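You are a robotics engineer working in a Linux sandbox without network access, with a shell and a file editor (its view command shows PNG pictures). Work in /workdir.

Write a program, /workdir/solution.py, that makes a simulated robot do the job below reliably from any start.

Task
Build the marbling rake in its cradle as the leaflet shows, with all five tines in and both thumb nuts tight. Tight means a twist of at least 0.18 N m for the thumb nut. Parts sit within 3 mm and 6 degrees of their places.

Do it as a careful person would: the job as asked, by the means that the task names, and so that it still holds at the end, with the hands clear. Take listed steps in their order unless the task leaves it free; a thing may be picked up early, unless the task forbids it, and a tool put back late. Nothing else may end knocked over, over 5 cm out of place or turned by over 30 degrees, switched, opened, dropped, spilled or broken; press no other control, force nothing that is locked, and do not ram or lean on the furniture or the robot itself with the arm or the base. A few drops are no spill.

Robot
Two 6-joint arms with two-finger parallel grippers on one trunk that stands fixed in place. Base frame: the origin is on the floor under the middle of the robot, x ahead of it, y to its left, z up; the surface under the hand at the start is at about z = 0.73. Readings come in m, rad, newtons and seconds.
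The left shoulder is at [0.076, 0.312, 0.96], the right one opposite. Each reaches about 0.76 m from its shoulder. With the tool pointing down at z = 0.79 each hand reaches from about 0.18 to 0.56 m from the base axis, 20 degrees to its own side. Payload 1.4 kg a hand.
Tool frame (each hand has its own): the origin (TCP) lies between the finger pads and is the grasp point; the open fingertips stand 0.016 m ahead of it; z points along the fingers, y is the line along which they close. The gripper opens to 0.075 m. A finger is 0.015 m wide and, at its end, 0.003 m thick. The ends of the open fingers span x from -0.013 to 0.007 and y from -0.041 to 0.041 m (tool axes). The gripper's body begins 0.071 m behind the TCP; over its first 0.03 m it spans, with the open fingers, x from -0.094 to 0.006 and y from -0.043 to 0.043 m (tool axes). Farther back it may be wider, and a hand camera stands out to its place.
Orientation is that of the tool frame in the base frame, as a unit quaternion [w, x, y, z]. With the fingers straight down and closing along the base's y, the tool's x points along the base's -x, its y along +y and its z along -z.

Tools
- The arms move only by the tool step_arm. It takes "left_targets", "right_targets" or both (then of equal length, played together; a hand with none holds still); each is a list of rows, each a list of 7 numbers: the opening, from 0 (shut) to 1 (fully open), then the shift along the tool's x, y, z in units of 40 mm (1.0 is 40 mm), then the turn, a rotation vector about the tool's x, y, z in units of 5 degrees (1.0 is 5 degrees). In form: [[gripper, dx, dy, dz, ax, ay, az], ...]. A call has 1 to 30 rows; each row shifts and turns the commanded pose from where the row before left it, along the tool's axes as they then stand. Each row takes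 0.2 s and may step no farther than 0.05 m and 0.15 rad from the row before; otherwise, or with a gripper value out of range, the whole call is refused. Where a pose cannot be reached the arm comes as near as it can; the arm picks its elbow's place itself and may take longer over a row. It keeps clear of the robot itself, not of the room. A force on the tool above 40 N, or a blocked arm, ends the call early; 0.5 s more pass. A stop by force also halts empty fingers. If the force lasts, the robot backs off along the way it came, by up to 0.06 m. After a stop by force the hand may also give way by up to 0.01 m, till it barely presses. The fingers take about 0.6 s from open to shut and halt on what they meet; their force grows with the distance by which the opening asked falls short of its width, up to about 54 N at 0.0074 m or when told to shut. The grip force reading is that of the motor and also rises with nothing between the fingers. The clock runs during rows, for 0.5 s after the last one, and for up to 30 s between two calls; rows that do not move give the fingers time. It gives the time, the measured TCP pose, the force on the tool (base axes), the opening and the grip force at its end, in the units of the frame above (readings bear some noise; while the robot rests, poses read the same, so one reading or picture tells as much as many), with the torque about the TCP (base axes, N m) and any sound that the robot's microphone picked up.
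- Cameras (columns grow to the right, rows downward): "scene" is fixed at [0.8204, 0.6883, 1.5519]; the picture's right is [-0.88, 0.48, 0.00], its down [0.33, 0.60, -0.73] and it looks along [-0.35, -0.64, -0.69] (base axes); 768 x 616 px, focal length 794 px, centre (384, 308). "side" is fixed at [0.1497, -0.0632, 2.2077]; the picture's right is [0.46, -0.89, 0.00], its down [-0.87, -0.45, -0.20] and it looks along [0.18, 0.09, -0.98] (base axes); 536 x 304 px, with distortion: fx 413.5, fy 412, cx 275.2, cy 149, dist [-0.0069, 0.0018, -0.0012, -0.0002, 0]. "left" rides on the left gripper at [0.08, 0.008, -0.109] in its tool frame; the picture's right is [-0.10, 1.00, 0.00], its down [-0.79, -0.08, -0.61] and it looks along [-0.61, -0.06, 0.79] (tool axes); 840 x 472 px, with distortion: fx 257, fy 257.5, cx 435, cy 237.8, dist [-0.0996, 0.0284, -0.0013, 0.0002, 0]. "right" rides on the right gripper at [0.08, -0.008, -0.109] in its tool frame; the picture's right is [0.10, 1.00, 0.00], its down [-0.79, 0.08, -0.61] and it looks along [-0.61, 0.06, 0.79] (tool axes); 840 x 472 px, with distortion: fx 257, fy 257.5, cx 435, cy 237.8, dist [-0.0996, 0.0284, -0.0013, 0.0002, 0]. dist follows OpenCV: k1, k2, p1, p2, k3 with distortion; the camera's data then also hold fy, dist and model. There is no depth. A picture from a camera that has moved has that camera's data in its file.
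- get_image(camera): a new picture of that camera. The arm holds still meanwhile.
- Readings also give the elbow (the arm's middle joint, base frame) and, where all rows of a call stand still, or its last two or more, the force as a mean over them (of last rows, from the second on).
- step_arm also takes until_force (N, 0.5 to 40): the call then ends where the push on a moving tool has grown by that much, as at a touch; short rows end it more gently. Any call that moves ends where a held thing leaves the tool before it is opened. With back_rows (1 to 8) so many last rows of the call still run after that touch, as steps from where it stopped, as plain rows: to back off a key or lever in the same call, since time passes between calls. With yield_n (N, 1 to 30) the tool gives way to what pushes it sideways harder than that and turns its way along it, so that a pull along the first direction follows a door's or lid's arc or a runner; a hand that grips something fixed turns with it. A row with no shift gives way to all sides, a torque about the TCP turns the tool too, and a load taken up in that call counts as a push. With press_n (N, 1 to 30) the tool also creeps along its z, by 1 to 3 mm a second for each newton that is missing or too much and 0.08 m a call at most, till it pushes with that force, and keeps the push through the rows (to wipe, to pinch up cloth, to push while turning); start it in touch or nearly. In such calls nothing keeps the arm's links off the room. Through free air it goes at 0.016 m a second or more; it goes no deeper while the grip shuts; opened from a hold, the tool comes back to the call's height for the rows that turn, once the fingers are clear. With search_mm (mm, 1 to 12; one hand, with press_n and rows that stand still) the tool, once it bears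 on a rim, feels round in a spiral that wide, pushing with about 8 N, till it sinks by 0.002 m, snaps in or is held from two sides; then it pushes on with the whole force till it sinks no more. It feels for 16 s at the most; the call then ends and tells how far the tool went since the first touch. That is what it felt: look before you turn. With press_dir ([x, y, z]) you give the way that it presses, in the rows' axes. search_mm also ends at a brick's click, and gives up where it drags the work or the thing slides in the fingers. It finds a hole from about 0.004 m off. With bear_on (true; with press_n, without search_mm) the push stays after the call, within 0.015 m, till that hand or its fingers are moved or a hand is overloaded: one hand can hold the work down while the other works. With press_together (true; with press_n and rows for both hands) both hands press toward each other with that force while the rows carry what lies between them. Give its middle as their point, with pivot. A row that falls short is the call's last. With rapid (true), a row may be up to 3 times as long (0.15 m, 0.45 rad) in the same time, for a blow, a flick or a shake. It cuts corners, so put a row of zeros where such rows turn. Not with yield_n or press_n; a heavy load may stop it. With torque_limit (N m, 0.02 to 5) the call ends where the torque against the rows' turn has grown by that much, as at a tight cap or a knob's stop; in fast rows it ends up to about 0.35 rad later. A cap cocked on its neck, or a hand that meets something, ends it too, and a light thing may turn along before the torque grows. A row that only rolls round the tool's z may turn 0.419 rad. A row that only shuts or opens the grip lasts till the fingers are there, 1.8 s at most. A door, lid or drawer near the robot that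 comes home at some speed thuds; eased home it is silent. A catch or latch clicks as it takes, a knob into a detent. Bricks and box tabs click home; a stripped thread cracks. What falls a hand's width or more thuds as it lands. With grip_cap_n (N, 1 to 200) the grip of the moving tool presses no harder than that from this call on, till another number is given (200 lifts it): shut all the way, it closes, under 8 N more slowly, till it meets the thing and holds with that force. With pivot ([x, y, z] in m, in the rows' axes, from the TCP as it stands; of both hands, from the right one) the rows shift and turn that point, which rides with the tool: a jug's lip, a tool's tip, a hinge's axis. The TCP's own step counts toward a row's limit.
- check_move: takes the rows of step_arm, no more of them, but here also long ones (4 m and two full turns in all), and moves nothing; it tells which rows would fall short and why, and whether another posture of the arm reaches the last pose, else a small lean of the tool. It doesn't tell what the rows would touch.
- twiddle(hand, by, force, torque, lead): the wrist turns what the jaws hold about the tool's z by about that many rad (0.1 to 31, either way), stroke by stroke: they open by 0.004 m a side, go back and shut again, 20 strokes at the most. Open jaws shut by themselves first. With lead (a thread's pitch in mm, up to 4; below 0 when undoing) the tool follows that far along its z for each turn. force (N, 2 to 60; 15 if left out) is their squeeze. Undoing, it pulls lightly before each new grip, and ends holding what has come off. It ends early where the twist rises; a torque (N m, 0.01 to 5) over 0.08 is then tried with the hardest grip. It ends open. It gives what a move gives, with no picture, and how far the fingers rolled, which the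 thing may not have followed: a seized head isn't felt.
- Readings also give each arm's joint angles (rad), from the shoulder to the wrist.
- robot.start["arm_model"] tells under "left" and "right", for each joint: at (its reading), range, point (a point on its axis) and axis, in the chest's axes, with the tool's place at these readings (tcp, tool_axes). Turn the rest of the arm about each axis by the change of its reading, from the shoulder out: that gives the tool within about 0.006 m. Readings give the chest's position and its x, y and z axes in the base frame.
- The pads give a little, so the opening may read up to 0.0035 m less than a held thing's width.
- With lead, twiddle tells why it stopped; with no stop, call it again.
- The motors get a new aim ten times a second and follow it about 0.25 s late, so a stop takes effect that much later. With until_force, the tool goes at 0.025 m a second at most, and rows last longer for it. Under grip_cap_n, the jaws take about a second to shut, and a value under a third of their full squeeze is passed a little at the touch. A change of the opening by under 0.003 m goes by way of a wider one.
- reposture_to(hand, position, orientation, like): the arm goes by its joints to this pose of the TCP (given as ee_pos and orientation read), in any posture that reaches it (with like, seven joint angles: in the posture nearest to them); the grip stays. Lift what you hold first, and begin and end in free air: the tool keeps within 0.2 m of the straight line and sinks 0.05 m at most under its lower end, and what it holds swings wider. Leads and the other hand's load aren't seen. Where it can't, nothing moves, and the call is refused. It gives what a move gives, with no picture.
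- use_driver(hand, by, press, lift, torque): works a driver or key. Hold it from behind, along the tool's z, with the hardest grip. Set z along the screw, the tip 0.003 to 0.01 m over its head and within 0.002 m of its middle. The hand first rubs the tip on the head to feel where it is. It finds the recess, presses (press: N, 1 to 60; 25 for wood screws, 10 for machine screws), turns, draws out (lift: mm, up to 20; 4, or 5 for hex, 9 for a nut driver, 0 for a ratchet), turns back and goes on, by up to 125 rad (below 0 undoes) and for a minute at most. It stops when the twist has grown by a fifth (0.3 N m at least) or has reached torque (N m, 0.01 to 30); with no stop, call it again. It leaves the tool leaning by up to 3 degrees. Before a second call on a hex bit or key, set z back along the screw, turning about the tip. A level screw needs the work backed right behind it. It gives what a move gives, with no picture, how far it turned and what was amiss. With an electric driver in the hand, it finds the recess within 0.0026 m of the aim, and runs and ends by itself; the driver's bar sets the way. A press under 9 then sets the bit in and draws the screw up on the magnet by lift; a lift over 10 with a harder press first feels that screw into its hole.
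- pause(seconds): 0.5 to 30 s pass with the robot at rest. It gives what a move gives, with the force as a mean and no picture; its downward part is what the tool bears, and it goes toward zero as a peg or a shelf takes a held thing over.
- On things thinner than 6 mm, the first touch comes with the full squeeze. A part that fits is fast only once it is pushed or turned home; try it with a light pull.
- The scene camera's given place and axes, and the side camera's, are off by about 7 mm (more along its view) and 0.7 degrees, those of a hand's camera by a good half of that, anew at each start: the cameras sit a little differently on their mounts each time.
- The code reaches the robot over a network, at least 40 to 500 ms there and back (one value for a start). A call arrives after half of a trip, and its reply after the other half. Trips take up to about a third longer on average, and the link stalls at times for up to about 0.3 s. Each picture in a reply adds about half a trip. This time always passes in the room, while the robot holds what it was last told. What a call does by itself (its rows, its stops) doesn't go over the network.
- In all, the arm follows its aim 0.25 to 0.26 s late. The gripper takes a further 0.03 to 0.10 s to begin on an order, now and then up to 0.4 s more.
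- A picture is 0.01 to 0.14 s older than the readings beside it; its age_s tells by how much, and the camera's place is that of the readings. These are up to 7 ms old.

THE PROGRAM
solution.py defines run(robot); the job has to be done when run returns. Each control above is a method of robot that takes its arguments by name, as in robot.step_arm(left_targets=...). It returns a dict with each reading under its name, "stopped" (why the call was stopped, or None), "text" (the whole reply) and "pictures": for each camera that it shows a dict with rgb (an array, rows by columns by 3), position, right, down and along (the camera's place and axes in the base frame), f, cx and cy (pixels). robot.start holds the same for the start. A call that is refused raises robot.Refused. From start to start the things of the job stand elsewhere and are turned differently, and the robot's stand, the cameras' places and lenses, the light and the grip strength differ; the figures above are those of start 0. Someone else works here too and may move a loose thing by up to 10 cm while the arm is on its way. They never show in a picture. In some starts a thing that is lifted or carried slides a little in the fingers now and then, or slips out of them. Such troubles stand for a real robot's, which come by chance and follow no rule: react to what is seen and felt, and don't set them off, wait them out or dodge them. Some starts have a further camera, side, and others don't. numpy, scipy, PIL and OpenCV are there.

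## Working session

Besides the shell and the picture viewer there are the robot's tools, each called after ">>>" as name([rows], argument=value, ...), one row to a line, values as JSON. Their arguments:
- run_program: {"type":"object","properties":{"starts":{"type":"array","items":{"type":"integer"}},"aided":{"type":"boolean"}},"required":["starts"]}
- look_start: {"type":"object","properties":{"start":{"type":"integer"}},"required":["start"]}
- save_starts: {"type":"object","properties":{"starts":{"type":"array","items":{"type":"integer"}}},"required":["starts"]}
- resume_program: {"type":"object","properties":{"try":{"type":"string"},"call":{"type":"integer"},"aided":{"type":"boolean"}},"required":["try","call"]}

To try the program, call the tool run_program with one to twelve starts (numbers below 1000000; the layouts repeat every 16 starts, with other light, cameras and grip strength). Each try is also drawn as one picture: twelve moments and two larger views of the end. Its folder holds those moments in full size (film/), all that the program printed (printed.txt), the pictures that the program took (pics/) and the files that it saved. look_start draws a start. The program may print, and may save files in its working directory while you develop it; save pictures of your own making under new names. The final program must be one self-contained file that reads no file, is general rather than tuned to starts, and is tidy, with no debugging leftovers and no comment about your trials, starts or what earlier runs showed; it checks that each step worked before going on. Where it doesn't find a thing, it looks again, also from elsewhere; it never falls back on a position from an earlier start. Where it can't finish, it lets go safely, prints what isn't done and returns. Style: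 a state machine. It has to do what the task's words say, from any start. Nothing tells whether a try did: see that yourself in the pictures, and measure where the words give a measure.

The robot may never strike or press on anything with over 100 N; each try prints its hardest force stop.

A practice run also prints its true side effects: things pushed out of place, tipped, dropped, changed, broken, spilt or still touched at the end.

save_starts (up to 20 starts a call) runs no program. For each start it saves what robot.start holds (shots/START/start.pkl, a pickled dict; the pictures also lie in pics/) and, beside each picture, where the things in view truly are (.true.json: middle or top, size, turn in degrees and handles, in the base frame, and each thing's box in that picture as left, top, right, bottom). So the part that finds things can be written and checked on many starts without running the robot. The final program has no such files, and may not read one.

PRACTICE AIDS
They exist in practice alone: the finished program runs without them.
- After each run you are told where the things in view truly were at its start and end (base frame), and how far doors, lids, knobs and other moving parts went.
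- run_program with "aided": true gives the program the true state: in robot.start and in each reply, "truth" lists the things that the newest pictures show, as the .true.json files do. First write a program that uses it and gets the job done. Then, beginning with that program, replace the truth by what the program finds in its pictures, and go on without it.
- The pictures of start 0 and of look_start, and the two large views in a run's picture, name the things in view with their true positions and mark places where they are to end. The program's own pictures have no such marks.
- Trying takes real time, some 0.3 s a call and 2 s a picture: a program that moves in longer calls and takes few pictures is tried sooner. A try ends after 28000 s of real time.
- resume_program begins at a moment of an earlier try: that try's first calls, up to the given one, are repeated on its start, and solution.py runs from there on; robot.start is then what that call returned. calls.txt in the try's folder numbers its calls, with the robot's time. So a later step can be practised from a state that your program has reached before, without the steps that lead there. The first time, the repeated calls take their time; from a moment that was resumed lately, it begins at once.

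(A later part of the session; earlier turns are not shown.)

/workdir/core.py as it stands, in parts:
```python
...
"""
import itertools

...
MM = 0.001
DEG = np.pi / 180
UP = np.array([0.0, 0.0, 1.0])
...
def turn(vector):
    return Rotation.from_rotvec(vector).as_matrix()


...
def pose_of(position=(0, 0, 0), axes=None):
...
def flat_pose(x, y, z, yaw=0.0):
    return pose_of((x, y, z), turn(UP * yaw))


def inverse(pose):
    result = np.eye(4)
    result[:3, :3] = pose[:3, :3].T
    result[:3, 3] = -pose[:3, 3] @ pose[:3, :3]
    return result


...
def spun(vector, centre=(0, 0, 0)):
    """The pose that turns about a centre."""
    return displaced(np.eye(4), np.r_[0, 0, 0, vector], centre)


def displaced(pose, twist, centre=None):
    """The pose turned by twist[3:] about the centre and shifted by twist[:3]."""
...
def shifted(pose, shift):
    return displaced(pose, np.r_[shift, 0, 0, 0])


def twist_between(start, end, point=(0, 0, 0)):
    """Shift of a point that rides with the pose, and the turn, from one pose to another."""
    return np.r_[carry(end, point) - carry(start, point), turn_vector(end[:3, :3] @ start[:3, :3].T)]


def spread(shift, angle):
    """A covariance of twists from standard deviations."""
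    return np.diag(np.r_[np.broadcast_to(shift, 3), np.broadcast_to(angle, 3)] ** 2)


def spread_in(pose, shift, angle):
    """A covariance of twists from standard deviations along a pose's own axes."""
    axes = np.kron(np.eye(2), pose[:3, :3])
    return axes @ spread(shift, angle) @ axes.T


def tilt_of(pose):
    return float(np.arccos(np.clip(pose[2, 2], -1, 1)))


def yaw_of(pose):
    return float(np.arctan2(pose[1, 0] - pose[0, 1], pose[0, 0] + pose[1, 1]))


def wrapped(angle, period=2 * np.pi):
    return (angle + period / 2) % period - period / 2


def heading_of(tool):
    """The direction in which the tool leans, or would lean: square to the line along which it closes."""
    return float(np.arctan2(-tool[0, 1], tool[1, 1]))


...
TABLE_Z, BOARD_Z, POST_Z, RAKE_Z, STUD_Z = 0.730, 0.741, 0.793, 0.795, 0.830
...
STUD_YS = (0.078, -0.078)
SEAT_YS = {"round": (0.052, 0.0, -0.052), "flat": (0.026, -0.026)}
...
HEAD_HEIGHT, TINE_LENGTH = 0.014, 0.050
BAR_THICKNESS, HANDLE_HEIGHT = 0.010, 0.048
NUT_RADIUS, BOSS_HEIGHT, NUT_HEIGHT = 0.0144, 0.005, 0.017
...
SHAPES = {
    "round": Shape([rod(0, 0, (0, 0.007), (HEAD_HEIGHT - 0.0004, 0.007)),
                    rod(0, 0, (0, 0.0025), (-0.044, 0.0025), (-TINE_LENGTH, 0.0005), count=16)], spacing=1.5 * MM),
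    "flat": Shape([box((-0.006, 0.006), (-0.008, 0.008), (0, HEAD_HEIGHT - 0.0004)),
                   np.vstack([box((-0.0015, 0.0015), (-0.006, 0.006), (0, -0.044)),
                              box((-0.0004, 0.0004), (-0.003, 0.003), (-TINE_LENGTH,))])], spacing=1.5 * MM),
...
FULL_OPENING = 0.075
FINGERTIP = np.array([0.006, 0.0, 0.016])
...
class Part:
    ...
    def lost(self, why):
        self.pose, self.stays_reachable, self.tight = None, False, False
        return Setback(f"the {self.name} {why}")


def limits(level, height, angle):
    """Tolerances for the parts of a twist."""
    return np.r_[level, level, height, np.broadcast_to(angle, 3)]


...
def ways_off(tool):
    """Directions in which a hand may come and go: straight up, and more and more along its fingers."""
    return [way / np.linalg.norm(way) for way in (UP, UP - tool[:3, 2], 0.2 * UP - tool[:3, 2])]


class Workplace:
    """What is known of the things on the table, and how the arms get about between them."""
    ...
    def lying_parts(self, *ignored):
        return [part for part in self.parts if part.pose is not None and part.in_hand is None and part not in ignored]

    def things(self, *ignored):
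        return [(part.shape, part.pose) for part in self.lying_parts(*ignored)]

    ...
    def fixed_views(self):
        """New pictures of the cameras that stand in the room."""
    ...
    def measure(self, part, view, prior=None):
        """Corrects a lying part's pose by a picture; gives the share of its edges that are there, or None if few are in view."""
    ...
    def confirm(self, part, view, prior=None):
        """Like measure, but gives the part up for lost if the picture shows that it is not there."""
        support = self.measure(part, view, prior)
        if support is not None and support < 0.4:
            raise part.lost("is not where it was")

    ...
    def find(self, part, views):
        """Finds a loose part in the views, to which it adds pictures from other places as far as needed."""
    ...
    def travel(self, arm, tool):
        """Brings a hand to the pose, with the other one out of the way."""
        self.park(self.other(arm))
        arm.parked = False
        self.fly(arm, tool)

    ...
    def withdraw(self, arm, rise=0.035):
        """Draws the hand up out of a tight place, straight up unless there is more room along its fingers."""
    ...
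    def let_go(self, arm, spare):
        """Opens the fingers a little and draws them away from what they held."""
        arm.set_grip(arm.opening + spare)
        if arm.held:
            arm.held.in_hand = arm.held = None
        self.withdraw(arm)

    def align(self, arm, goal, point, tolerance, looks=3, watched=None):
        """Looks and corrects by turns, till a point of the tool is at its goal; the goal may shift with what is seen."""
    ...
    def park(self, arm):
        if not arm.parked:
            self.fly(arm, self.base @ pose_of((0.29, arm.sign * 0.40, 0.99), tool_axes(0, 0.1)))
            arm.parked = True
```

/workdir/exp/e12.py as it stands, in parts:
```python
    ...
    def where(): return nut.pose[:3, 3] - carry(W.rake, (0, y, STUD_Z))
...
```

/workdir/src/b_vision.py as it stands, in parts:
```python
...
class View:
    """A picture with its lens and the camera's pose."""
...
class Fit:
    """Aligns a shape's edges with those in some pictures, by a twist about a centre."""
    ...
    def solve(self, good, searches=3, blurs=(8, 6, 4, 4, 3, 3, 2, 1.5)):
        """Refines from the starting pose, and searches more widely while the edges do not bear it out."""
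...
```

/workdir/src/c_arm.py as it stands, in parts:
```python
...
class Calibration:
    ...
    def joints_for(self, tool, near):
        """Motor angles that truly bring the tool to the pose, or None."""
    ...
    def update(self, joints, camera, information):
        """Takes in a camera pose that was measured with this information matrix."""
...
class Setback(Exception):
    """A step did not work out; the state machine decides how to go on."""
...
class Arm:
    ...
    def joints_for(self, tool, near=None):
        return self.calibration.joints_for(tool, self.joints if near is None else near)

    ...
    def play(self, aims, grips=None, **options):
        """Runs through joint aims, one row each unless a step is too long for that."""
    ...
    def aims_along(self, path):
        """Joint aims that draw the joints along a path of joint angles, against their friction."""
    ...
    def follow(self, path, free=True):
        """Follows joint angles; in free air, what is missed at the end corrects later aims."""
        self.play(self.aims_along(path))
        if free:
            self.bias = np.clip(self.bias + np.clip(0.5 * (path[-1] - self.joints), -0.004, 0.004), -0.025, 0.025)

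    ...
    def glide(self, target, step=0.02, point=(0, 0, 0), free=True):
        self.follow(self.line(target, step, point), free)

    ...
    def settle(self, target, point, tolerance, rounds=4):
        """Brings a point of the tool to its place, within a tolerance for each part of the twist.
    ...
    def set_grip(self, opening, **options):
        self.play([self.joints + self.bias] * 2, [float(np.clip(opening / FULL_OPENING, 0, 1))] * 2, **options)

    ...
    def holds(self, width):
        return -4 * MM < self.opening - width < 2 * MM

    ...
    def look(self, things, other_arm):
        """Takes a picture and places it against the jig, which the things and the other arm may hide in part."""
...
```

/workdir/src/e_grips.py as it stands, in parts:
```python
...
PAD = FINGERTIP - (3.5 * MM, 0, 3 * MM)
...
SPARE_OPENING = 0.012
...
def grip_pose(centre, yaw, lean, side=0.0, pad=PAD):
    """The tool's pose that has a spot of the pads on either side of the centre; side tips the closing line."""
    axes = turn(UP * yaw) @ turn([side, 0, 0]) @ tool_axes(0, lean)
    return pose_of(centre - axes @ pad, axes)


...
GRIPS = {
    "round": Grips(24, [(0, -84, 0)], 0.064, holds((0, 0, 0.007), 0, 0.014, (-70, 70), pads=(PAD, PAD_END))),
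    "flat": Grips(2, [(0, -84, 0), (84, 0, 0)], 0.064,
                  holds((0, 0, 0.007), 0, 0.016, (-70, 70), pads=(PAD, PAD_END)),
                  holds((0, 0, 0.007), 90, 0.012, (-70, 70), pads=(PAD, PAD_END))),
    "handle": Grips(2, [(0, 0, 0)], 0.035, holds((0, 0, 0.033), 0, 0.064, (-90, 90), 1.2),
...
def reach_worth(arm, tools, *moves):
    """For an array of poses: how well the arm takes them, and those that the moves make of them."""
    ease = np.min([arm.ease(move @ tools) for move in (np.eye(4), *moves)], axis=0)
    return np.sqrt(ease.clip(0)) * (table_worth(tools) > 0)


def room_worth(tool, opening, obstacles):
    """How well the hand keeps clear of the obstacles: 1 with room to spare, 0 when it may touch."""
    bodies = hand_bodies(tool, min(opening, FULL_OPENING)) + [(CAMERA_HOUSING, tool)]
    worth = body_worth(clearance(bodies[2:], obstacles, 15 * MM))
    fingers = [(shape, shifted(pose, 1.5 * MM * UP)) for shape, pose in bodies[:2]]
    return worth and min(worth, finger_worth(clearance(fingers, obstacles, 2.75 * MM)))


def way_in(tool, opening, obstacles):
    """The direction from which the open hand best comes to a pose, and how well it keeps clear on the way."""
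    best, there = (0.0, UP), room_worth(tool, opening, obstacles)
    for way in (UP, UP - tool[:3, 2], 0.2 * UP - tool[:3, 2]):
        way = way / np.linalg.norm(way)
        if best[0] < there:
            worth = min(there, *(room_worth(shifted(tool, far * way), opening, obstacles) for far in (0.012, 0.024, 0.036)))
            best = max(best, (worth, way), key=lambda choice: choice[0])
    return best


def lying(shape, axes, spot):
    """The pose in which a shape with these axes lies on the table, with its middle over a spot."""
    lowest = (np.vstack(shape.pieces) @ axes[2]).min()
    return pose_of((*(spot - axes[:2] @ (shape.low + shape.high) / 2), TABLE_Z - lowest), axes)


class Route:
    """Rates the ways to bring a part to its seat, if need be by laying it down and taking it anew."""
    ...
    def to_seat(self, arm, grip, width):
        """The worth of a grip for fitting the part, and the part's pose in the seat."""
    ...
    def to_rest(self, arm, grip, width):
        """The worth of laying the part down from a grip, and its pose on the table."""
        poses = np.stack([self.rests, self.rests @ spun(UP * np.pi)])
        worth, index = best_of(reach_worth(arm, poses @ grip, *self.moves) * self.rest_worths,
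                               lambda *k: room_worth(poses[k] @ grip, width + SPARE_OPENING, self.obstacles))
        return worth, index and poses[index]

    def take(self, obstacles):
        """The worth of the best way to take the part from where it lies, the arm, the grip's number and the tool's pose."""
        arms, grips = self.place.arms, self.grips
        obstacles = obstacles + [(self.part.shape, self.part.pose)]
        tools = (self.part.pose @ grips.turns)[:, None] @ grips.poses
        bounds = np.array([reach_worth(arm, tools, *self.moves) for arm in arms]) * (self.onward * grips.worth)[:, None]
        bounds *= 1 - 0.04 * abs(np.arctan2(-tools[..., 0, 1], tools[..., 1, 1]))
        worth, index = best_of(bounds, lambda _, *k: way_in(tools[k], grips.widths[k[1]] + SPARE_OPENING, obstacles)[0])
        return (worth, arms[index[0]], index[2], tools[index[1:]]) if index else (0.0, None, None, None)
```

```bash
cd /workdir && python - <<'E'
s=open('src/e_grips.py').read()
s=s.replace('''    for way in (UP, UP - tool[:3, 2], 0.2 * UP - tool[:3, 2]):
        way = way / np.linalg.norm(way)
        if best[0] < there:''','''    for way in ways_off(tool):
        if best[0] < there:''')
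s=s.replace('''        bounds *= 1 - 0.04 * abs(np.arctan2(-tools[..., 0, 1], tools[..., 1, 1]))
''','''        bounds *= 1 - 0.04 * abs(np.arctan2(-tools[..., 0, 1], tools[..., 1, 1]))
        for failed in self.part.failed_grips:
            bounds *= np.where(np.linalg.norm(tools[..., :3, :3] - failed[:3, :3], axis=(-2, -1)) < 0.5, 0.5, 1)
''')
open('src/e_grips.py','w').write(s+"\n")
E
git mv 2>/dev/null; mkdir -p old && mv src/e_tines.py src/f_handle.py old/
cat > src/f_work.py <<'E'

# ---------------------------------------------------------------- taking, laying down and fitting

BAR_Z = RAKE_Z + HEAD_HEIGHT
SEATS = {"round": [(y, RAKE_Z) for y in SEAT_YS["round"]], "flat": [(y, RAKE_Z) for y in SEAT_YS["flat"]],
         "handle": [(0.0, BAR_Z)], "nut": [(y, STUD_Z - 3.2 * MM) for y in STUD_YS]}
# The points of a part that meet the rake first, how far it then still has to go, and how well it must be aimed.
LEADS = {"round": ([(0, 0, -TINE_LENGTH)], TINE_LENGTH, limits(0.8 * MM, 1.8 * MM, 0.025)),
         "flat": ([(0, 0, -TINE_LENGTH)], TINE_LENGTH, limits(0.8 * MM, 1.8 * MM, 0.025)),
         "handle": ([(0, y, 0) for y in STUD_YS], STUD_Z - BAR_Z, limits(0.6 * MM, 1.5 * MM, (0.01, 0.025, 0.005))),
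         "nut": ([(0, 0, 0)], 3.2 * MM, limits(0.6 * MM, 1.5 * MM, 0.025))}


def seats_for(kind):
    return [flat_pose(0, y, z) for y, z in SEATS[kind]]


def seat_of(place, part):
    """The number of the seat in which a part is, or None; a nut is in its seat anywhere on the thread."""
    if part.pose is None or part.in_hand is not None:
        return None
    pose = inverse(place.rake) @ part.pose
    for number, seat in enumerate(seats_for(part.kind)):
        x, y, z = pose[:3, 3] - seat[:3, 3]
        square = part.kind in ("round", "nut") or abs(wrapped(yaw_of(pose), np.pi)) < 0.1
        low, high = (-0.012, 1.5 * MM) if part.kind == "nut" else (-2.5 * MM, 2.5 * MM)
        if np.hypot(x, y) < 2.5 * MM and low < z < high and tilt_of(pose) < 0.1 and square:
            return number
    return None


def take(place, arm, part, tool, width):
    """Closes the fingers on a part, checks the grip and lifts it."""
    grip, opening = inverse(part.pose) @ tool, min(width + SPARE_OPENING, FULL_OPENING)
    way = way_in(tool, opening, place.obstacles())[1]

    def goal(far=0.0):
        return shifted(part.pose @ grip, far * way)

    arm.set_grip(opening)
    place.travel(arm, goal(0.036))
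    view = place.look(arm)
    for other in place.lying_parts():
        if other is part or other.kind not in SEAT_YS and np.linalg.norm(other.pose[:3, 3] - tool[:3, 3]) < 0.16:
            place.confirm(other, view)
    arm.settle(goal(0.036), FINGERTIP, limits(2.5 * MM, 6 * MM, 0.04))
    arm.glide(goal(0.012), 0.012)
    place.align(arm, lambda: goal(0.012), FINGERTIP, limits(1.6 * MM, 3 * MM, 0.03), 2, part)
    arm.glide(goal(1 * MM), 0.008)
    place.align(arm, goal, FINGERTIP, limits(1.2 * MM, 1.2 * MM, 0.025), 2, part)
    note('at grip', miss=twist_between(goal(), arm.tool, FINGERTIP))
    arm.set_grip(0)
    note('shut', opening=np.array(arm.opening), width=np.array(width))
    if not arm.holds(width):
        arm.set_grip(opening)
        raise part.lost("did not come between the fingers")
    place.measure(part, place.look(arm), spread_in(tool, (1.5 * MM, 3 * MM, 1.5 * MM), 0.03))
    arm.held, part.in_hand, part.width = part, inverse(arm.tool) @ part.pose, arm.opening + 1.4 * MM
    place.withdraw(arm, GRIPS[part.kind].rise)
    measure_grip(place, arm)


def measure_grip(place, arm):
    """Measures how a part has come to lie in the hand: as it was taken, or turned square by the pads."""
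    part, view = arm.held, place.look(arm)
    if part.support < 0.75:
        tool, pinch = arm.tool, carry(arm.tool, PAD)
        closing = part.pose[:3, :3].T @ tool[:3, 1]
        face = closing * (1, 1, 0) if part.kind in ("round", "nut") else np.round(closing) * (1, 1, 0)
        square = spun(np.cross(part.pose[:3, :3] @ face / max(np.linalg.norm(face), 0.1), tool[:3, 1]), pinch) @ part.pose
        fits = [Fit(part.shape, start, [view], spread_in(tool, (2 * MM, 2 * MM, 2 * MM), 0.09), pinch, place.obstacles()[:1] + place.things())
                .solve(0.8, 3, (4, 3, 3, 2, 2, 1.5)) for start in (part.pose, square)]
        fit = max(fits, key=lambda fit: fit.support)
        note('grip', was=part.support, now=[round(f.support, 2) for f in fits], change=twist_between(part.pose, fit.pose))
        if fit.support > part.support + 0.1:
            part.pose, part.in_hand, part.support = fit.pose, inverse(tool) @ fit.pose, fit.support


def lay_down(place, arm, rest):
    """Sets the held part on the table, to be taken anew."""
    part = arm.held

    def goal(height):
        return shifted(rest, height * UP) @ inverse(part.in_hand)

    place.travel(arm, goal(0.03))
    place.look(arm)
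    arm.glide(goal(7 * MM), 0.01)
    place.align(arm, lambda: goal(6 * MM), part.in_hand[:3, 3], limits(5 * MM, 3 * MM, 0.03), 2)
    arm.glide(goal(-4 * MM), 0.004, free=False)
    place.look(arm)
    note('laid', at=twist_between(rest, part.pose))
    place.let_go(arm, SPARE_OPENING)
    part.pose = lying(part.shape, rest[:3, :3], carry(part.pose, (part.shape.low + part.shape.high) / 2)[:2])
    part.stays_reachable, part.failed_grips = True, []
    place.confirm(part, place.look(arm))


def bring_to_seat(place, arm, seat):
    """Feels the held part into its seat: aims it, lets it down, and tries again if it has landed beside it."""
    part = arm.held
    leads, entry, tolerance = LEADS[part.kind]
    ahead = turn(UP * heading_of(seat @ inverse(part.in_hand))) @ (1, 0, 0)

    def goal(height):
        return place.rake @ shifted(seat, (entry + height) * UP - short * MM * ahead) @ inverse(part.in_hand)

    def heights():
        return (carry(part.pose, leads) - carry(place.rake @ seat, leads))[:, 2] - entry

    def let_down(height, step):
        arm.glide(goal(height), step, carry(part.in_hand, np.mean(leads, axis=0)), free=False)
        place.look(arm)
        note('down', to=np.array(height), off=(carry(part.pose, leads) - carry(place.rake @ seat, leads) - entry * UP).ravel())
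        return heights()

    shorts = (0.6, 1.4, 0.0, 2.2, 0.6, -1.0, 1.4, 0.0) if part.kind in SEAT_YS else (0, 0, 0.6, 0, 1.2, -0.6, 0.6, 0)
    short = shorts[0]
    place.travel(arm, goal(0.016))
    place.look(arm)
    for short in shorts:
        if not reach_worth(arm, goal(-entry)) or not room_worth(goal(-entry), part.width + 4 * MM, place.obstacles()):
            raise Setback(f"the {part.name} has slid too far in the fingers")
        point = carry(part.in_hand, np.mean(leads, axis=0))
        arm.glide(goal(4.5 * MM), 0.006, point)
        place.align(arm, lambda: goal(3.3 * MM), point, tolerance, 3 if part.kind in SEAT_YS else 4)
        if let_down(-7 * MM, 0.003).min() < -1.6 * MM:
            if part.kind == "nut":
                return
            if let_down(-0.015, 0.004).max() < -6 * MM:
                let_down(-entry - 2.5 * MM, 0.007)
                return
        arm.glide(shifted(arm.tool, (0.009 - heights().min()) * UP), 0.006, free=False)
        place.look(arm)
    raise Setback(f"the {part.name} does not go into its place")


# ---------------------------------------------------------------- turning the nuts

PITCH = 1.25 * MM
NUT_OPENING = 0.038
TIGHT_READING = 0.55


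def arc(arm, start, axis, angle, drop=0.0, step=0.13):
    """Joint angles that turn the tool from a pose about an upright axis, a little lower by drop."""
    path, near = [], arm.joints
    for share in np.linspace(0, 1, int(abs(angle) / step) + 2)[1:]:
        near = arm.joints_for(displaced(start, np.r_[0, 0, -drop, UP * angle * share], axis), near)
        if near is None:
            raise Setback(f"the {arm.side} arm cannot follow the nut round")
        path.append(near)
    return path


def gap_under(nut):
    return nut.pose[2, 3] - BAR_Z - BAR_THICKNESS


class Spanner:
    """Turns a nut on its stud with a leaning hand, which swings about the stud stroke by stroke."""

    def __init__(self, place, nut):
        self.place, self.nut = place, nut
        headings, plans = np.arange(130, -131, -10) * DEG, []
        obstacles = place.obstacles(nut)
        for lean in np.arange(20, 51, 5) * DEG:
            tools = np.array([grip_pose(np.r_[nut.pose[:2, 3], BAR_Z + 0.020], heading, lean) for heading in headings])
            room = np.array([room_worth(tool, NUT_OPENING, obstacles) > 0.6 for tool in tools])
            for arm in place.arms:
                good = room & (reach_worth(arm, tools, pose_of(0.035 * UP)) > 0.6)
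                for first in range(len(headings)):
                    count = np.argmin(np.r_[good[first:first + 14], False])
                    middle = headings[first] - 5 * DEG * (count - 1)
                    plans.append((count - abs(lean - 30 * DEG) * 8 - abs(middle) * 0.5, count, arm, lean, headings[first]))
        _, count, self.arm, self.lean, self.heading = max(plans, key=lambda plan: plan[0])
        self.sweep = (count - 3) * 10 * DEG
        note('spanner', side=self.arm.side, lean=self.lean / DEG, heading=self.heading / DEG, sweep=self.sweep / DEG)
        if count < 6:
            raise Setback("no hand has room to turn a thumb nut")

    def home(self):
        return grip_pose(carry(self.nut.pose, (0, 0, 0.0115)), self.heading, self.lean)

    def check(self):
        """Measures how far down the nut has come."""
        self.place.confirm(self.nut, self.place.look(self.arm), spread((0.3 * MM, 0.3 * MM, 0.8 * MM), 0.003))
        if seat_of(self.place, self.nut) is None:
            raise self.nut.lost("is not on its stud")

    def come(self):
        self.arm.set_grip(NUT_OPENING)
        self.place.travel(self.arm, shifted(self.home(), 0.025 * UP))
        self.check()
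        self.arm.settle(shifted(self.home(), 0.025 * UP), FINGERTIP, limits(1.8 * MM, 4 * MM, 0.03), 2)
        self.arm.glide(self.home(), 0.008)
        self.check()

    def stroke(self, angle, gently):
        """Grips the nut, turns it clockwise by up to the angle and opens again; notes if it has become tight."""
        arm, nut, axis = self.arm, self.nut, self.nut.pose[:3, 3]
        arm.settle(self.home(), FINGERTIP, limits(1.5 * MM, 1.5 * MM, 0.03), 2)
        arm.set_grip(0)
        if not arm.holds(2 * NUT_RADIUS):
            raise nut.lost("did not come between the fingers")
        start = arm.tool
        try:
            arm.play(arm.aims_along(arc(arm, start, axis, -angle, 2 * MM, 0.07 if gently else 0.13)), torque_limit=0.25)
        except Interrupted:
            if "torque" not in arm.reply["stopped"]:
                raise
            nut.tight = self.cinch(axis)
        nut.pose = shifted(nut.pose, PITCH * twist_between(start, arm.tool)[5] / (2 * np.pi) * UP)
        note('stroke', turned=round(twist_between(start, arm.tool)[5] / DEG), gap=np.array(gap_under(nut)), T=arm.reply[arm.side + '_torque'], truth=truth_of(self.place.robot, 'thumb nut'))
        arm.set_grip(NUT_OPENING)

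    def cinch(self, axis):
        """Turns on in small steps; tells whether the twist has risen to that of a tight nut."""
        arm, start = self.arm, self.arm.tool
        for angle in np.arange(3, 22, 2.5) * DEG:
            arm.play(arm.aims_along(arc(arm, start, axis, -angle, MM)[-1:] * 2))
            note('cinch', angle=round(angle / DEG, 1), turned=round(twist_between(start, arm.tool)[5] / DEG, 1), T=arm.reply[arm.side + '_torque'])
            if arm.reply[arm.side + "_torque"][2] > TIGHT_READING:
                return True
        return False

    def swing_back(self):
        back = twist_between(self.arm.tool, self.home())[5]
        axis = self.nut.pose[:3, 3]
        self.arm.follow(arc(self.arm, spun(-back * UP, axis) @ self.home(), axis, back))

    def run_down(self, gap=None):
        """Turns the nut till it is tight, or only till this gap is left under it."""
        self.come()
        for count in range(int(14 * 2 * np.pi / self.sweep)):
            angle = self.sweep if gap is None else min(self.sweep, (gap_under(self.nut) - gap) / PITCH * 2 * np.pi)
            if angle < 0.4:
                break
            self.stroke(angle, gap is None and gap_under(self.nut) < MM)
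            if self.nut.tight:
                break
            self.swing_back()
            if count % 4 == 3 or gap_under(self.nut) < 1.5 * MM:
                self.check()
        else:
            raise Setback("a thumb nut turns without end")
        self.place.withdraw(self.arm, 0.025)
        self.check()

E
cat > src/g_job.py <<'E'

# ---------------------------------------------------------------- the state machine

class State(enum.Enum):
    FIND_JIG = enum.auto()
    CALIBRATE = enum.auto()
    SEEK = enum.auto()
    CHOOSE = enum.auto()
    TAKE = enum.auto()
    CARRY = enum.auto()
    LAY_DOWN = enum.auto()
    FIT = enum.auto()
    SCREW = enum.auto()
    INSPECT = enum.auto()
    RECOVER = enum.auto()
    FINISH = enum.auto()
    DONE = enum.auto()


class Job:
    """Each state is a method that does one step, checks it and names the next state."""

    ORDER = ("round", "flat", "handle", "nut")
    MOST_SETBACKS, MOST_STEPS = 20, 250
    FIRST_NUT_GAP = 0.6 * MM

    def __init__(self, robot):
        self.robot, self.place = robot, None
        self.views, self.setbacks = [], 0
        self.part = self.arm = self.route = self.grip = self.target = None
        self.to_table = False

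    def run(self):
        state, steps = State.FIND_JIG, 0
        while state is not State.DONE:
            steps += 1
            if steps == self.MOST_STEPS:
                state = State.FINISH
            note('STATE', state=state.name, part=self.part and self.part.name)
            try:
                state = getattr(self, state.name.lower())()
            except (Setback, self.robot.Refused) as setback:
                print(f"Setback: {setback}")
                self.setbacks += 1
                given_up = self.setbacks >= self.MOST_SETBACKS or state in (State.FIND_JIG, State.CALIBRATE)
                state = State.FINISH if given_up else State.RECOVER

    def parts_of(self, kind):
        return [part for part in self.place.parts if part.kind == kind]

    def find_jig(self):
        """Finds the jig with the cameras in the room or, failing that, with those on the hands."""
        pictures = self.robot.start["pictures"]
        for names, slack in ((("scene", "side"), 0.015), (("scene", "side"), 0.03), (("left", "right"), 0.06)):
            views = {name: View(pictures[name] if slack < 0.02 else self.robot.get_image(camera=name)["pictures"][name])
                     for name in names if name in pictures}
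            jigs = {name: jig for name, view in views.items() if (jig := find_jig(view, slack)) is not None}
            if jigs:
                x, y, yaw = np.mean([np.r_[carry(jig, (0, 0, 0.77))[:2], yaw_of(jig)] for jig in jigs.values()], axis=0)
                cameras = {name: inverse(jig) @ views[name].pose for name, jig in jigs.items() if name in ("scene", "side")}
                self.place = Workplace(self.robot, flat_pose(x, y, 0, yaw), cameras)
                return State.CALIBRATE
        raise Setback("the cradle is nowhere to be seen")

    def calibrate(self):
        self.views = self.place.fixed_views()
        for arm in self.place.arms:
            self.views += self.place.calibrate(arm)
        return State.SEEK

    def seek(self):
        """Finds every part whose place is not known."""
        missing = [part for part in self.place.parts if part.pose is None]
        if missing and not self.views:
            for arm in self.place.arms:
                self.place.park(arm)
            self.views = self.place.fixed_views()
        for part in missing:
            self.place.find(part, self.views)
        self.views = []
        return State.CHOOSE

    def open_steps(self):
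        """(part, seat) for the parts of the leaflet's first step that is not done; a step that is built over counts as done."""
        taken = {kind: [seat_of(self.place, part) for part in self.parts_of(kind)] for kind in self.ORDER}
        for number, kind in enumerate(self.ORDER):
            covered = any(seat is not None for later in self.ORDER[max(number + 1, 2):] for seat in taken[later])
            if None in taken[kind] and not covered:
                parts = [part for part, seat in zip(self.parts_of(kind), taken[kind]) if seat is None]
                seats = [seat for number, seat in enumerate(seats_for(kind)) if number not in taken[kind]]
                return list(zip(sorted(parts, key=lambda part: -part.pose[1, 3]), seats))
        return []

    def nut_to_move(self):
        """The route and grip for a nut that is better moved now than once the rake is built up, or None."""
        place = self.place
        built = [(SHAPES[kind], seat) for kind in self.ORDER[:3] for seat in seats_for(kind)]
        for nut in self.parts_of("nut"):
            if not nut.stays_reachable and seat_of(place, nut) is None:
                route = Route(place, nut, seats_for("nut")[int(nut.pose[1, 3] < 0)])
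                later = route.take(place.obstacles(*place.parts) + built)[0]
                nut.stays_reachable = later > 0.3
                if not nut.stays_reachable and (grip := route.take(place.obstacles(nut)))[0] > 1.3 * later:
                    note('move early', later=later, now=grip[0])
                    return route, grip
        return None

    def choose(self):
        """Picks the next part and the grip for it, in the leaflet's order."""
        steps = self.open_steps()
        if not steps:
            return State.INSPECT if all(nut.tight for nut in self.parts_of("nut")) else State.SCREW
        choice = steps[0][0].kind != "nut" and self.nut_to_move()
        self.to_table = bool(choice)
        for part, seat in steps:
            if not choice or not self.to_table and choice[1][0] < 0.5:
                route = Route(self.place, part, seat)
                grip = route.take(self.place.obstacles(part))
                if not choice or grip[0] > choice[1][0]:
                    choice = route, grip
        self.route, (worth, self.arm, *self.grip) = choice
        self.part = self.route.part
        if not worth:
            raise self.part.lost("lies where no hand can take it")
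        note('plan', part=self.part.name, worth=round(worth, 2), arm=self.arm.side, g=self.grip[0], heading=round(heading_of(self.grip[1]) / DEG), lean=round(np.arccos(-self.grip[1][2, 2]) / DEG), side=round(np.arcsin(self.grip[1][2, 1]) / DEG), fitting=self.route.grips.fitting[self.grip[0]])
        return State.TAKE

    def take(self):
        number, tool = self.grip
        self.to_table |= not self.route.grips.fitting[number]
        self.part.failed_grips.append(tool)
        take(self.place, self.arm, self.part, tool, self.route.grips.widths[number])
        return State.CARRY

    def carry(self):
        """Decides from how the part lies in the hand whether it can go to its seat or has to be taken anew."""
        grip, width = inverse(self.part.in_hand), self.part.width
        worth, self.target = (0.0, None) if self.to_table else self.route.to_seat(self.arm, grip, width)
        rest_worth, rest = self.route.to_rest(self.arm, grip, width)
        note('carry', seat=round(worth, 2), rest=round(rest_worth, 2))
        if worth > 0.6 * rest_worth:
            return State.FIT
        if not rest_worth:
            raise Setback(f"the {self.part.name} can be neither fitted nor laid down as it is held")
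        self.target = rest
        return State.LAY_DOWN

    def lay_down(self):
        lay_down(self.place, self.arm, self.target)
        return State.CHOOSE

    def fit(self):
        place, arm, part = self.place, self.arm, self.part
        bring_to_seat(place, arm, self.target)
        if part.kind == "nut":
            arm.follow(arc(arm, arm.tool, part.pose[:3, 3], -60 * DEG, 4 * MM), free=False)
        place.let_go(arm, 6.5 * MM if part.kind in SEAT_YS else 0.011)
        part.pose = place.rake @ self.target
        view = place.look(arm)
        place.confirm(part, view, spread((0.4 * MM, 0.4 * MM, 1.5 * MM), (0.015, 0.015, 0.004) if part.kind == "handle" else 0.004))
        note('fitted', off=twist_between(place.rake @ self.target, part.pose), support=part.support, count=part.count)
        if seat_of(place, part) is None:
            raise part.lost("has not gone home")
        return State.CHOOSE

    def screw(self):
        """One nut alone would lever the bar off the tines, so the first stops just short of it till the other is down."""
        nuts = sorted((nut for nut in self.parts_of("nut") if not nut.tight), key=gap_under)
        self.part = nuts[-1]
        both_high = len(nuts) == 2 and gap_under(nuts[0]) > self.FIRST_NUT_GAP + 0.6 * MM
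        Spanner(self.place, self.part).run_down(self.FIRST_NUT_GAP if both_high else None)
        return State.CHOOSE

    def inspect(self):
        return State.FINISH

    def recover(self):
        """Frees the hands; a part that is still held is tried again, and one that is gone is sought."""
        place = self.place
        for arm in place.arms:
            if arm.held:
                arm.set_grip(0)
                if arm.holds(arm.held.width):
                    place.withdraw(arm, 0.03)
                    place.look(arm)
                    return State.CARRY
                arm.held.lost("has slipped out")
                arm.held.in_hand = arm.held = None
            if not arm.parked:
                place.let_go(arm, 0.008 if arm.grip == 0 else 0)
        return State.SEEK

    def finish(self):
        for arm in self.place.arms:
            self.place.park(arm)
        return State.DONE


def run(robot):
    Job(robot).run()
E
sed -i 's/^import itertools$/import enum\nimport itertools/' src/a_geometry.py
cat > exp/dev.py <<'E'

# ---- dev only
import pickle, traceback, sys, time as _time
np.set_printoptions(suppress=True, linewidth=250, precision=2)
LOG = {'views': [], 'states': []}
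CALLS = []
def keep(tag, view, arm=None, **more):
    ok, enc = cv2.imencode('.png', view.rgb[..., ::-1])
    d = dict(tag=tag, png=enc.tobytes(), pose=view.pose.copy(), focal=view.focal, centre=view.centre, lens=view.lens, doubt=view.doubt,
             support=getattr(view, 'support', 0), placed=view.placed, call=len(CALLS), **more)
    if arm is not None:
        d.update(side=arm.side, tool=arm.tool, opening=arm.opening, joints=arm.joints.copy(), aim=arm.aim.copy(),
                 state=arm.calibration.state.copy(), mount=arm.calibration.mount.copy(),
                 held=None if arm.held is None else (arm.held.kind, arm.held.in_hand.copy()))
    LOG['views'].append(d)
    return len(LOG['views']) - 1
def save():
    pickle.dump(LOG, open('log.pkl', 'wb'))
def mm(x): return np.round(np.asarray(x) * 1000, 1)
def note(tag, **kw):
    if tag == 'STATE':
        snapshot(sys._getframe(1).f_locals['self'], kw['state'])
        print('==', kw['state'], kw['part'], 'c%d' % len(CALLS), 't%.0f' % (_time.time() - T0)); return
    print('  ', tag, *[f'{k}={mm(v)}' if isinstance(v, np.ndarray) else f'{k}={v}' for k, v in kw.items()])
def truth_of(robot, name):
    return [(t['centre'], t['yaw'], t['tilt']) for t in getattr(robot, 'truth', []) if t['name'] == name]
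def snapshot(job, state):
    W = job.place
    if W is None or state not in ('CHOOSE', 'SCREW', 'INSPECT', 'RECOVER', 'SEEK'): return
    import copy
    skip = ('chain', 'calibration', 'held', 'robot', 'first_view', 'reply')
    LOG['states'].append(copy.deepcopy(dict(state=state, calls=len(CALLS), rake=W.rake, base=W.base, cameras=W.fixed_cameras,
        arms=[dict({k: v for k, v in a.__dict__.items() if k not in skip}, reply={k: v for k, v in a.reply.items() if k not in ('pictures', 'truth', 'text')}) for a in W.arms],
        chains=[a.chain.__dict__ for a in W.arms], cals=[{k: v for k, v in a.calibration.__dict__.items() if k != 'chain'} for a in W.arms],
        parts=[{k: v for k, v in p.__dict__.items() if k != 'shape'} for p in W.parts])))
_look = Workplace.look
def _look2(self, arm):
    before = arm.tool
    h = None if arm.held is None else arm.held.in_hand.copy()
    v = _look(self, arm)
    k = keep(sys._getframe(1).f_code.co_name, v, arm, parts=[(p.kind, None if p.pose is None else p.pose.copy()) for p in self.parts])
    v.number = k
    extra = '' if arm.held is None else 'held %.2f/%d %s %s' % (arm.held.support, arm.held.count, 'SLID' if arm.held.slid else '', mm(twist_between(h, arm.held.in_hand)))
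    print(k, arm.side[0], sys._getframe(1).f_code.co_name, 'c%d' % len(CALLS), '%.2f' % v.support, '' if v.placed else 'UNPLACED', mm(twist_between(before, arm.tool, FINGERTIP)[:3]), extra)
    return v
Workplace.look = _look2
_fixed = Workplace.fixed_views
def _fixed2(self):
    vs = _fixed(self)
    for v in vs: keep('fixed', v, parts=[(p.kind, None if p.pose is None else p.pose.copy()) for p in self.parts])
    return vs
Workplace.fixed_views = _fixed2
_measure = Workplace.measure
def _measure2(self, part, view, prior=None):
    before = part.pose.copy()
    r = _measure(self, part, view, prior)
    print('     measure', part.kind, '%.2f/%d' % (part.support, part.count), mm(twist_between(before, part.pose)), 'z', mm(part.pose[2, 3]))
    return r
Workplace.measure = _measure2
class Spy:
    def __init__(self, robot):
        self._r = robot; self.start = robot.start; self.Refused = robot.Refused
    def __getattr__(self, name):
        if name == 'truth': raise AttributeError
        f = getattr(self._r, name)
        def g(**kw):
            r = f(**kw)
            CALLS.append(name)
            if r.get('stopped'): print('   STOP', name, r['stopped'])
            for key in r:
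                if 'sound' in key and r[key]: print('   SOUND', r[key])
            if 'truth' in r and r['truth']: self.truth = r['truth']
            return r
        return g
def main(robot):
    Job(robot).run()
def run(robot):
    global T0
    T0 = _time.time()
    out = sys.stdout
    sys.stdout = open('dev.txt', 'w', buffering=1)
    err = ''
    try:
        main(Spy(robot))
    except Exception:
        err = traceback.format_exc()
        print(err)
    sys.stdout.close(); sys.stdout = out
    save()
    print(''.join(l[:150] for l in open('dev.txt') if l.startswith('Setback') or 'SOUND' in l)[-500:], err[-300:], 'calls', len(CALLS), 'time %.0f' % (_time.time() - T0))
E
cat > build.sh <<'E'
#!/bin/bash
# usage: build.sh [extra files...]
cd /workdir
cat src/a_geometry.py src/b_vision.py src/b_search.py src/c_arm.py src/d_world.py src/e_grips.py src/f_work.py src/g_job.py > core.py
cat core.py "$@" > solution.py
E
./build.sh exp/dev.py && python -c "import solution" && python -m pyflakes solution.py 2>&1 | head
```

```text
python3.13: No module named pyflakes
```

>>> run_program(starts=[4,9,23,26], aided=true)

```text
start 4: the program ran to its end; ended at 966 s after 630 calls; force stops 0; side effects: none; picture: runs/014_start4/film.png
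truly, at the start (base frame, m): round tine middle [0.47, 0.27, 0.775], turned -90.0 degrees; round tine middle [0.47, 0.215, 0.775], turned -90.0 degrees; round tine middle [0.47, -0.17, 0.775], turned -90.0 degrees; flat tine middle [0.53, 0.245, 0.775], turned -90.0 degrees; flat tine middle [0.47, -0.115, 0.775], turned -90.0 degrees; handle bar middle [0.597, -0.215, 0.765], turned -84.0 degrees; thumb nut middle [0.468, 0.35, 0.738], turned -46.0 degrees; thumb nut middle [0.445, 0.173, 0.749], turned 41.0 degrees; orange poured coaster middle [0.525, -0.49, 0.734], turned -93.0 degrees; purple poured coaster middle [0.515, 0.595, 0.734], turned -86.0 degrees
truly, at the end (base frame, m): round tine middle [0.506, 0.102, 0.777], turned -33.0 degrees; round tine middle [0.505, 0.05, 0.777], turned -86.0 degrees; round tine middle [0.505, -0.002, 0.777], turned -22.0 degrees; flat tine middle [0.505, 0.076, 0.777], turned -90.0 degrees; flat tine middle [0.505, 0.024, 0.777], turned -90.0 degrees; handle bar middle [0.506, 0.05, 0.833], turned -91.0 degrees; thumb nut middle [0.506, 0.128, 0.827], turned -137.0 degrees; thumb nut middle [0.505, -0.028, 0.827], turned 61.0 degrees; orange poured coaster middle [0.525, -0.49, 0.734], turned -93.0 degrees; purple poured coaster middle [0.515, 0.595, 0.734], turned -86.0 degrees
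  calls 630 time 1583

start 9: the program ran to its end; ended at 954 s after 566 calls; force stops 0; side effects: none; picture: runs/014_start9/film.png
truly, at the start (base frame, m): round tine middle [0.52, 0.22, 0.775], turned -90.0 degrees; round tine middle [0.52, 0.165, 0.775], turned -90.0 degrees; round tine middle [0.52, -0.22, 0.775], turned -90.0 degrees; flat tine middle [0.58, 0.195, 0.775], turned -90.0 degrees; flat tine middle [0.52, -0.165, 0.775], turned -90.0 degrees; handle bar middle [0.663, -0.057, 0.765], turned -107.0 degrees; thumb nut middle [0.441, 0.051, 0.738], turned 68.0 degrees; thumb nut middle [0.474, -0.055, 0.749], turned -130.0 degrees; rake head middle [0.555, 0.0, 0.804], turned -90.0 degrees; purple poured coaster middle [0.565, 0.545, 0.734], turned -86.0 degrees; rake parts board middle [0.59, 0.0, 0.761], turned -90.0 degrees
truly, at the end (base frame, m): round tine middle [0.556, 0.053, 0.777], turned 178.0 degrees; round tine middle [0.555, 0.0, 0.777], turned -147.0 degrees; round tine middle [0.555, -0.052, 0.777], turned -105.0 degrees; flat tine middle [0.556, 0.026, 0.777], turned -90.0 degrees; flat tine middle [0.555, -0.026, 0.777], turned -92.0 degrees; handle bar middle [0.555, 0.001, 0.833], turned -91.0 degrees; thumb nut middle [0.556, 0.078, 0.827], turned 24.0 degrees; thumb nut middle [0.555, -0.078, 0.827], turned -56.0 degrees; purple poured coaster middle [0.565, 0.545, 0.734], turned -86.0 degrees; orange poured coaster middle [0.575, -0.54, 0.734], turned -93.0 degrees
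  calls 566 time 1515

start 23: the program ran to its end; ended at 322 s after 223 calls; force stops 0; side effects: none; picture: runs/014_start23/film.png
truly, at the start (base frame, m): round tine middle [0.47, 0.12, 0.775], turned -90.0 degrees; round tine middle [0.47, 0.065, 0.775], turned -90.0 degrees; round tine middle [0.47, -0.32, 0.775], turned -90.0 degrees; flat tine middle [0.53, 0.095, 0.775], turned -90.0 degrees; flat tine middle [0.47, -0.265, 0.775], turned -90.0 degrees; handle bar middle [0.626, -0.085, 0.765], turned -56.0 degrees; thumb nut middle [0.606, 0.168, 0.749], turned -171.0 degrees; thumb nut middle [0.402, -0.023, 0.742], turned 98.0 degrees; rake head middle [0.505, -0.1, 0.804], turned -90.0 degrees; purple poured coaster middle [0.515, 0.445, 0.734], turned -86.0 degrees; rake parts board middle [0.54, -0.1, 0.761], turned -90.0 degrees
truly, at the end (base frame, m): round tine middle [0.506, -0.048, 0.777], turned -91.0 degrees; round tine middle [0.506, -0.1, 0.777], turned -89.0 degrees; round tine middle [0.505, -0.153, 0.777], turned -141.0 degrees; flat tine middle [0.506, -0.075, 0.777], turned -91.0 degrees; flat tine middle [0.506, -0.127, 0.777], turned -90.0 degrees; handle bar middle [0.617, -0.088, 0.765], turned -58.0 degrees; thumb nut middle [0.606, 0.168, 0.749], turned -171.0 degrees; thumb nut middle [0.404, -0.028, 0.741], turned 99.0 degrees; purple poured coaster middle [0.515, 0.445, 0.734], turned -86.0 degrees; orange poured coaster middle [0.525, -0.64, 0.734], turned -93.0 degrees; rake head middle [0.506, -0.101, 0.804], turned -90.0 degrees
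ng a line
Setback: the right arm cannot reach along a line
Setback: the right arm cannot reach along a line
Setback: the right arm cannot reach along a line
Setback: the right arm cannot reach along a line
Setback: the right arm cannot reach along a line
Setback: the right arm cannot reach along a line
Setback: the right arm cannot reach along a line
Setback: the right arm cannot reach along a line
Setback: the right arm cannot reach along a line
Setback: the right arm cannot reach along a line
  calls 223 time 484

start 26: the program ran to its end; ended at 952 s after 564 calls; force stops 0; side effects: none; picture: runs/014_start26/film.png
truly, at the start (base frame, m): round tine middle [0.47, 0.12, 0.775], turned -90.0 degrees; round tine middle [0.47, 0.065, 0.775], turned -90.0 degrees; round tine middle [0.47, -0.32, 0.775], turned -90.0 degrees; flat tine middle [0.53, 0.095, 0.775], turned -90.0 degrees; flat tine middle [0.47, -0.265, 0.775], turned -90.0 degrees; handle bar middle [0.372, -0.018, 0.761], turned -49.0 degrees; thumb nut middle [0.588, 0.16, 0.749], turned -110.0 degrees; thumb nut middle [0.615, -0.246, 0.749], turned 60.0 degrees; rake head middle [0.505, -0.1, 0.804], turned -90.0 degrees; purple poured coaster middle [0.515, 0.445, 0.734], turned -86.0 degrees; rake parts board middle [0.54, -0.1, 0.761], turned -90.0 degrees
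truly, at the end (base frame, m): round tine middle [0.506, -0.048, 0.777], turned -102.0 degrees; round tine middle [0.505, -0.1, 0.777], turned -103.0 degrees; round tine middle [0.505, -0.151, 0.777], turned -125.0 degrees; flat tine middle [0.505, -0.074, 0.777], turned -91.0 degrees; flat tine middle [0.505, -0.126, 0.777], turned -90.0 degrees; handle bar middle [0.506, -0.099, 0.833], turned -90.0 degrees; thumb nut middle [0.506, -0.022, 0.827], turned -125.0 degrees; thumb nut middle [0.505, -0.178, 0.827], turned -26.0 degrees; purple poured coaster middle [0.515, 0.445, 0.734], turned -86.0 degrees; rake head middle [0.505, -0.1, 0.804], turned -90.0 degrees; orange poured coaster middle [0.525, -0.64, 0.734], turned -93.0 degrees
  calls 564 time 1472
```

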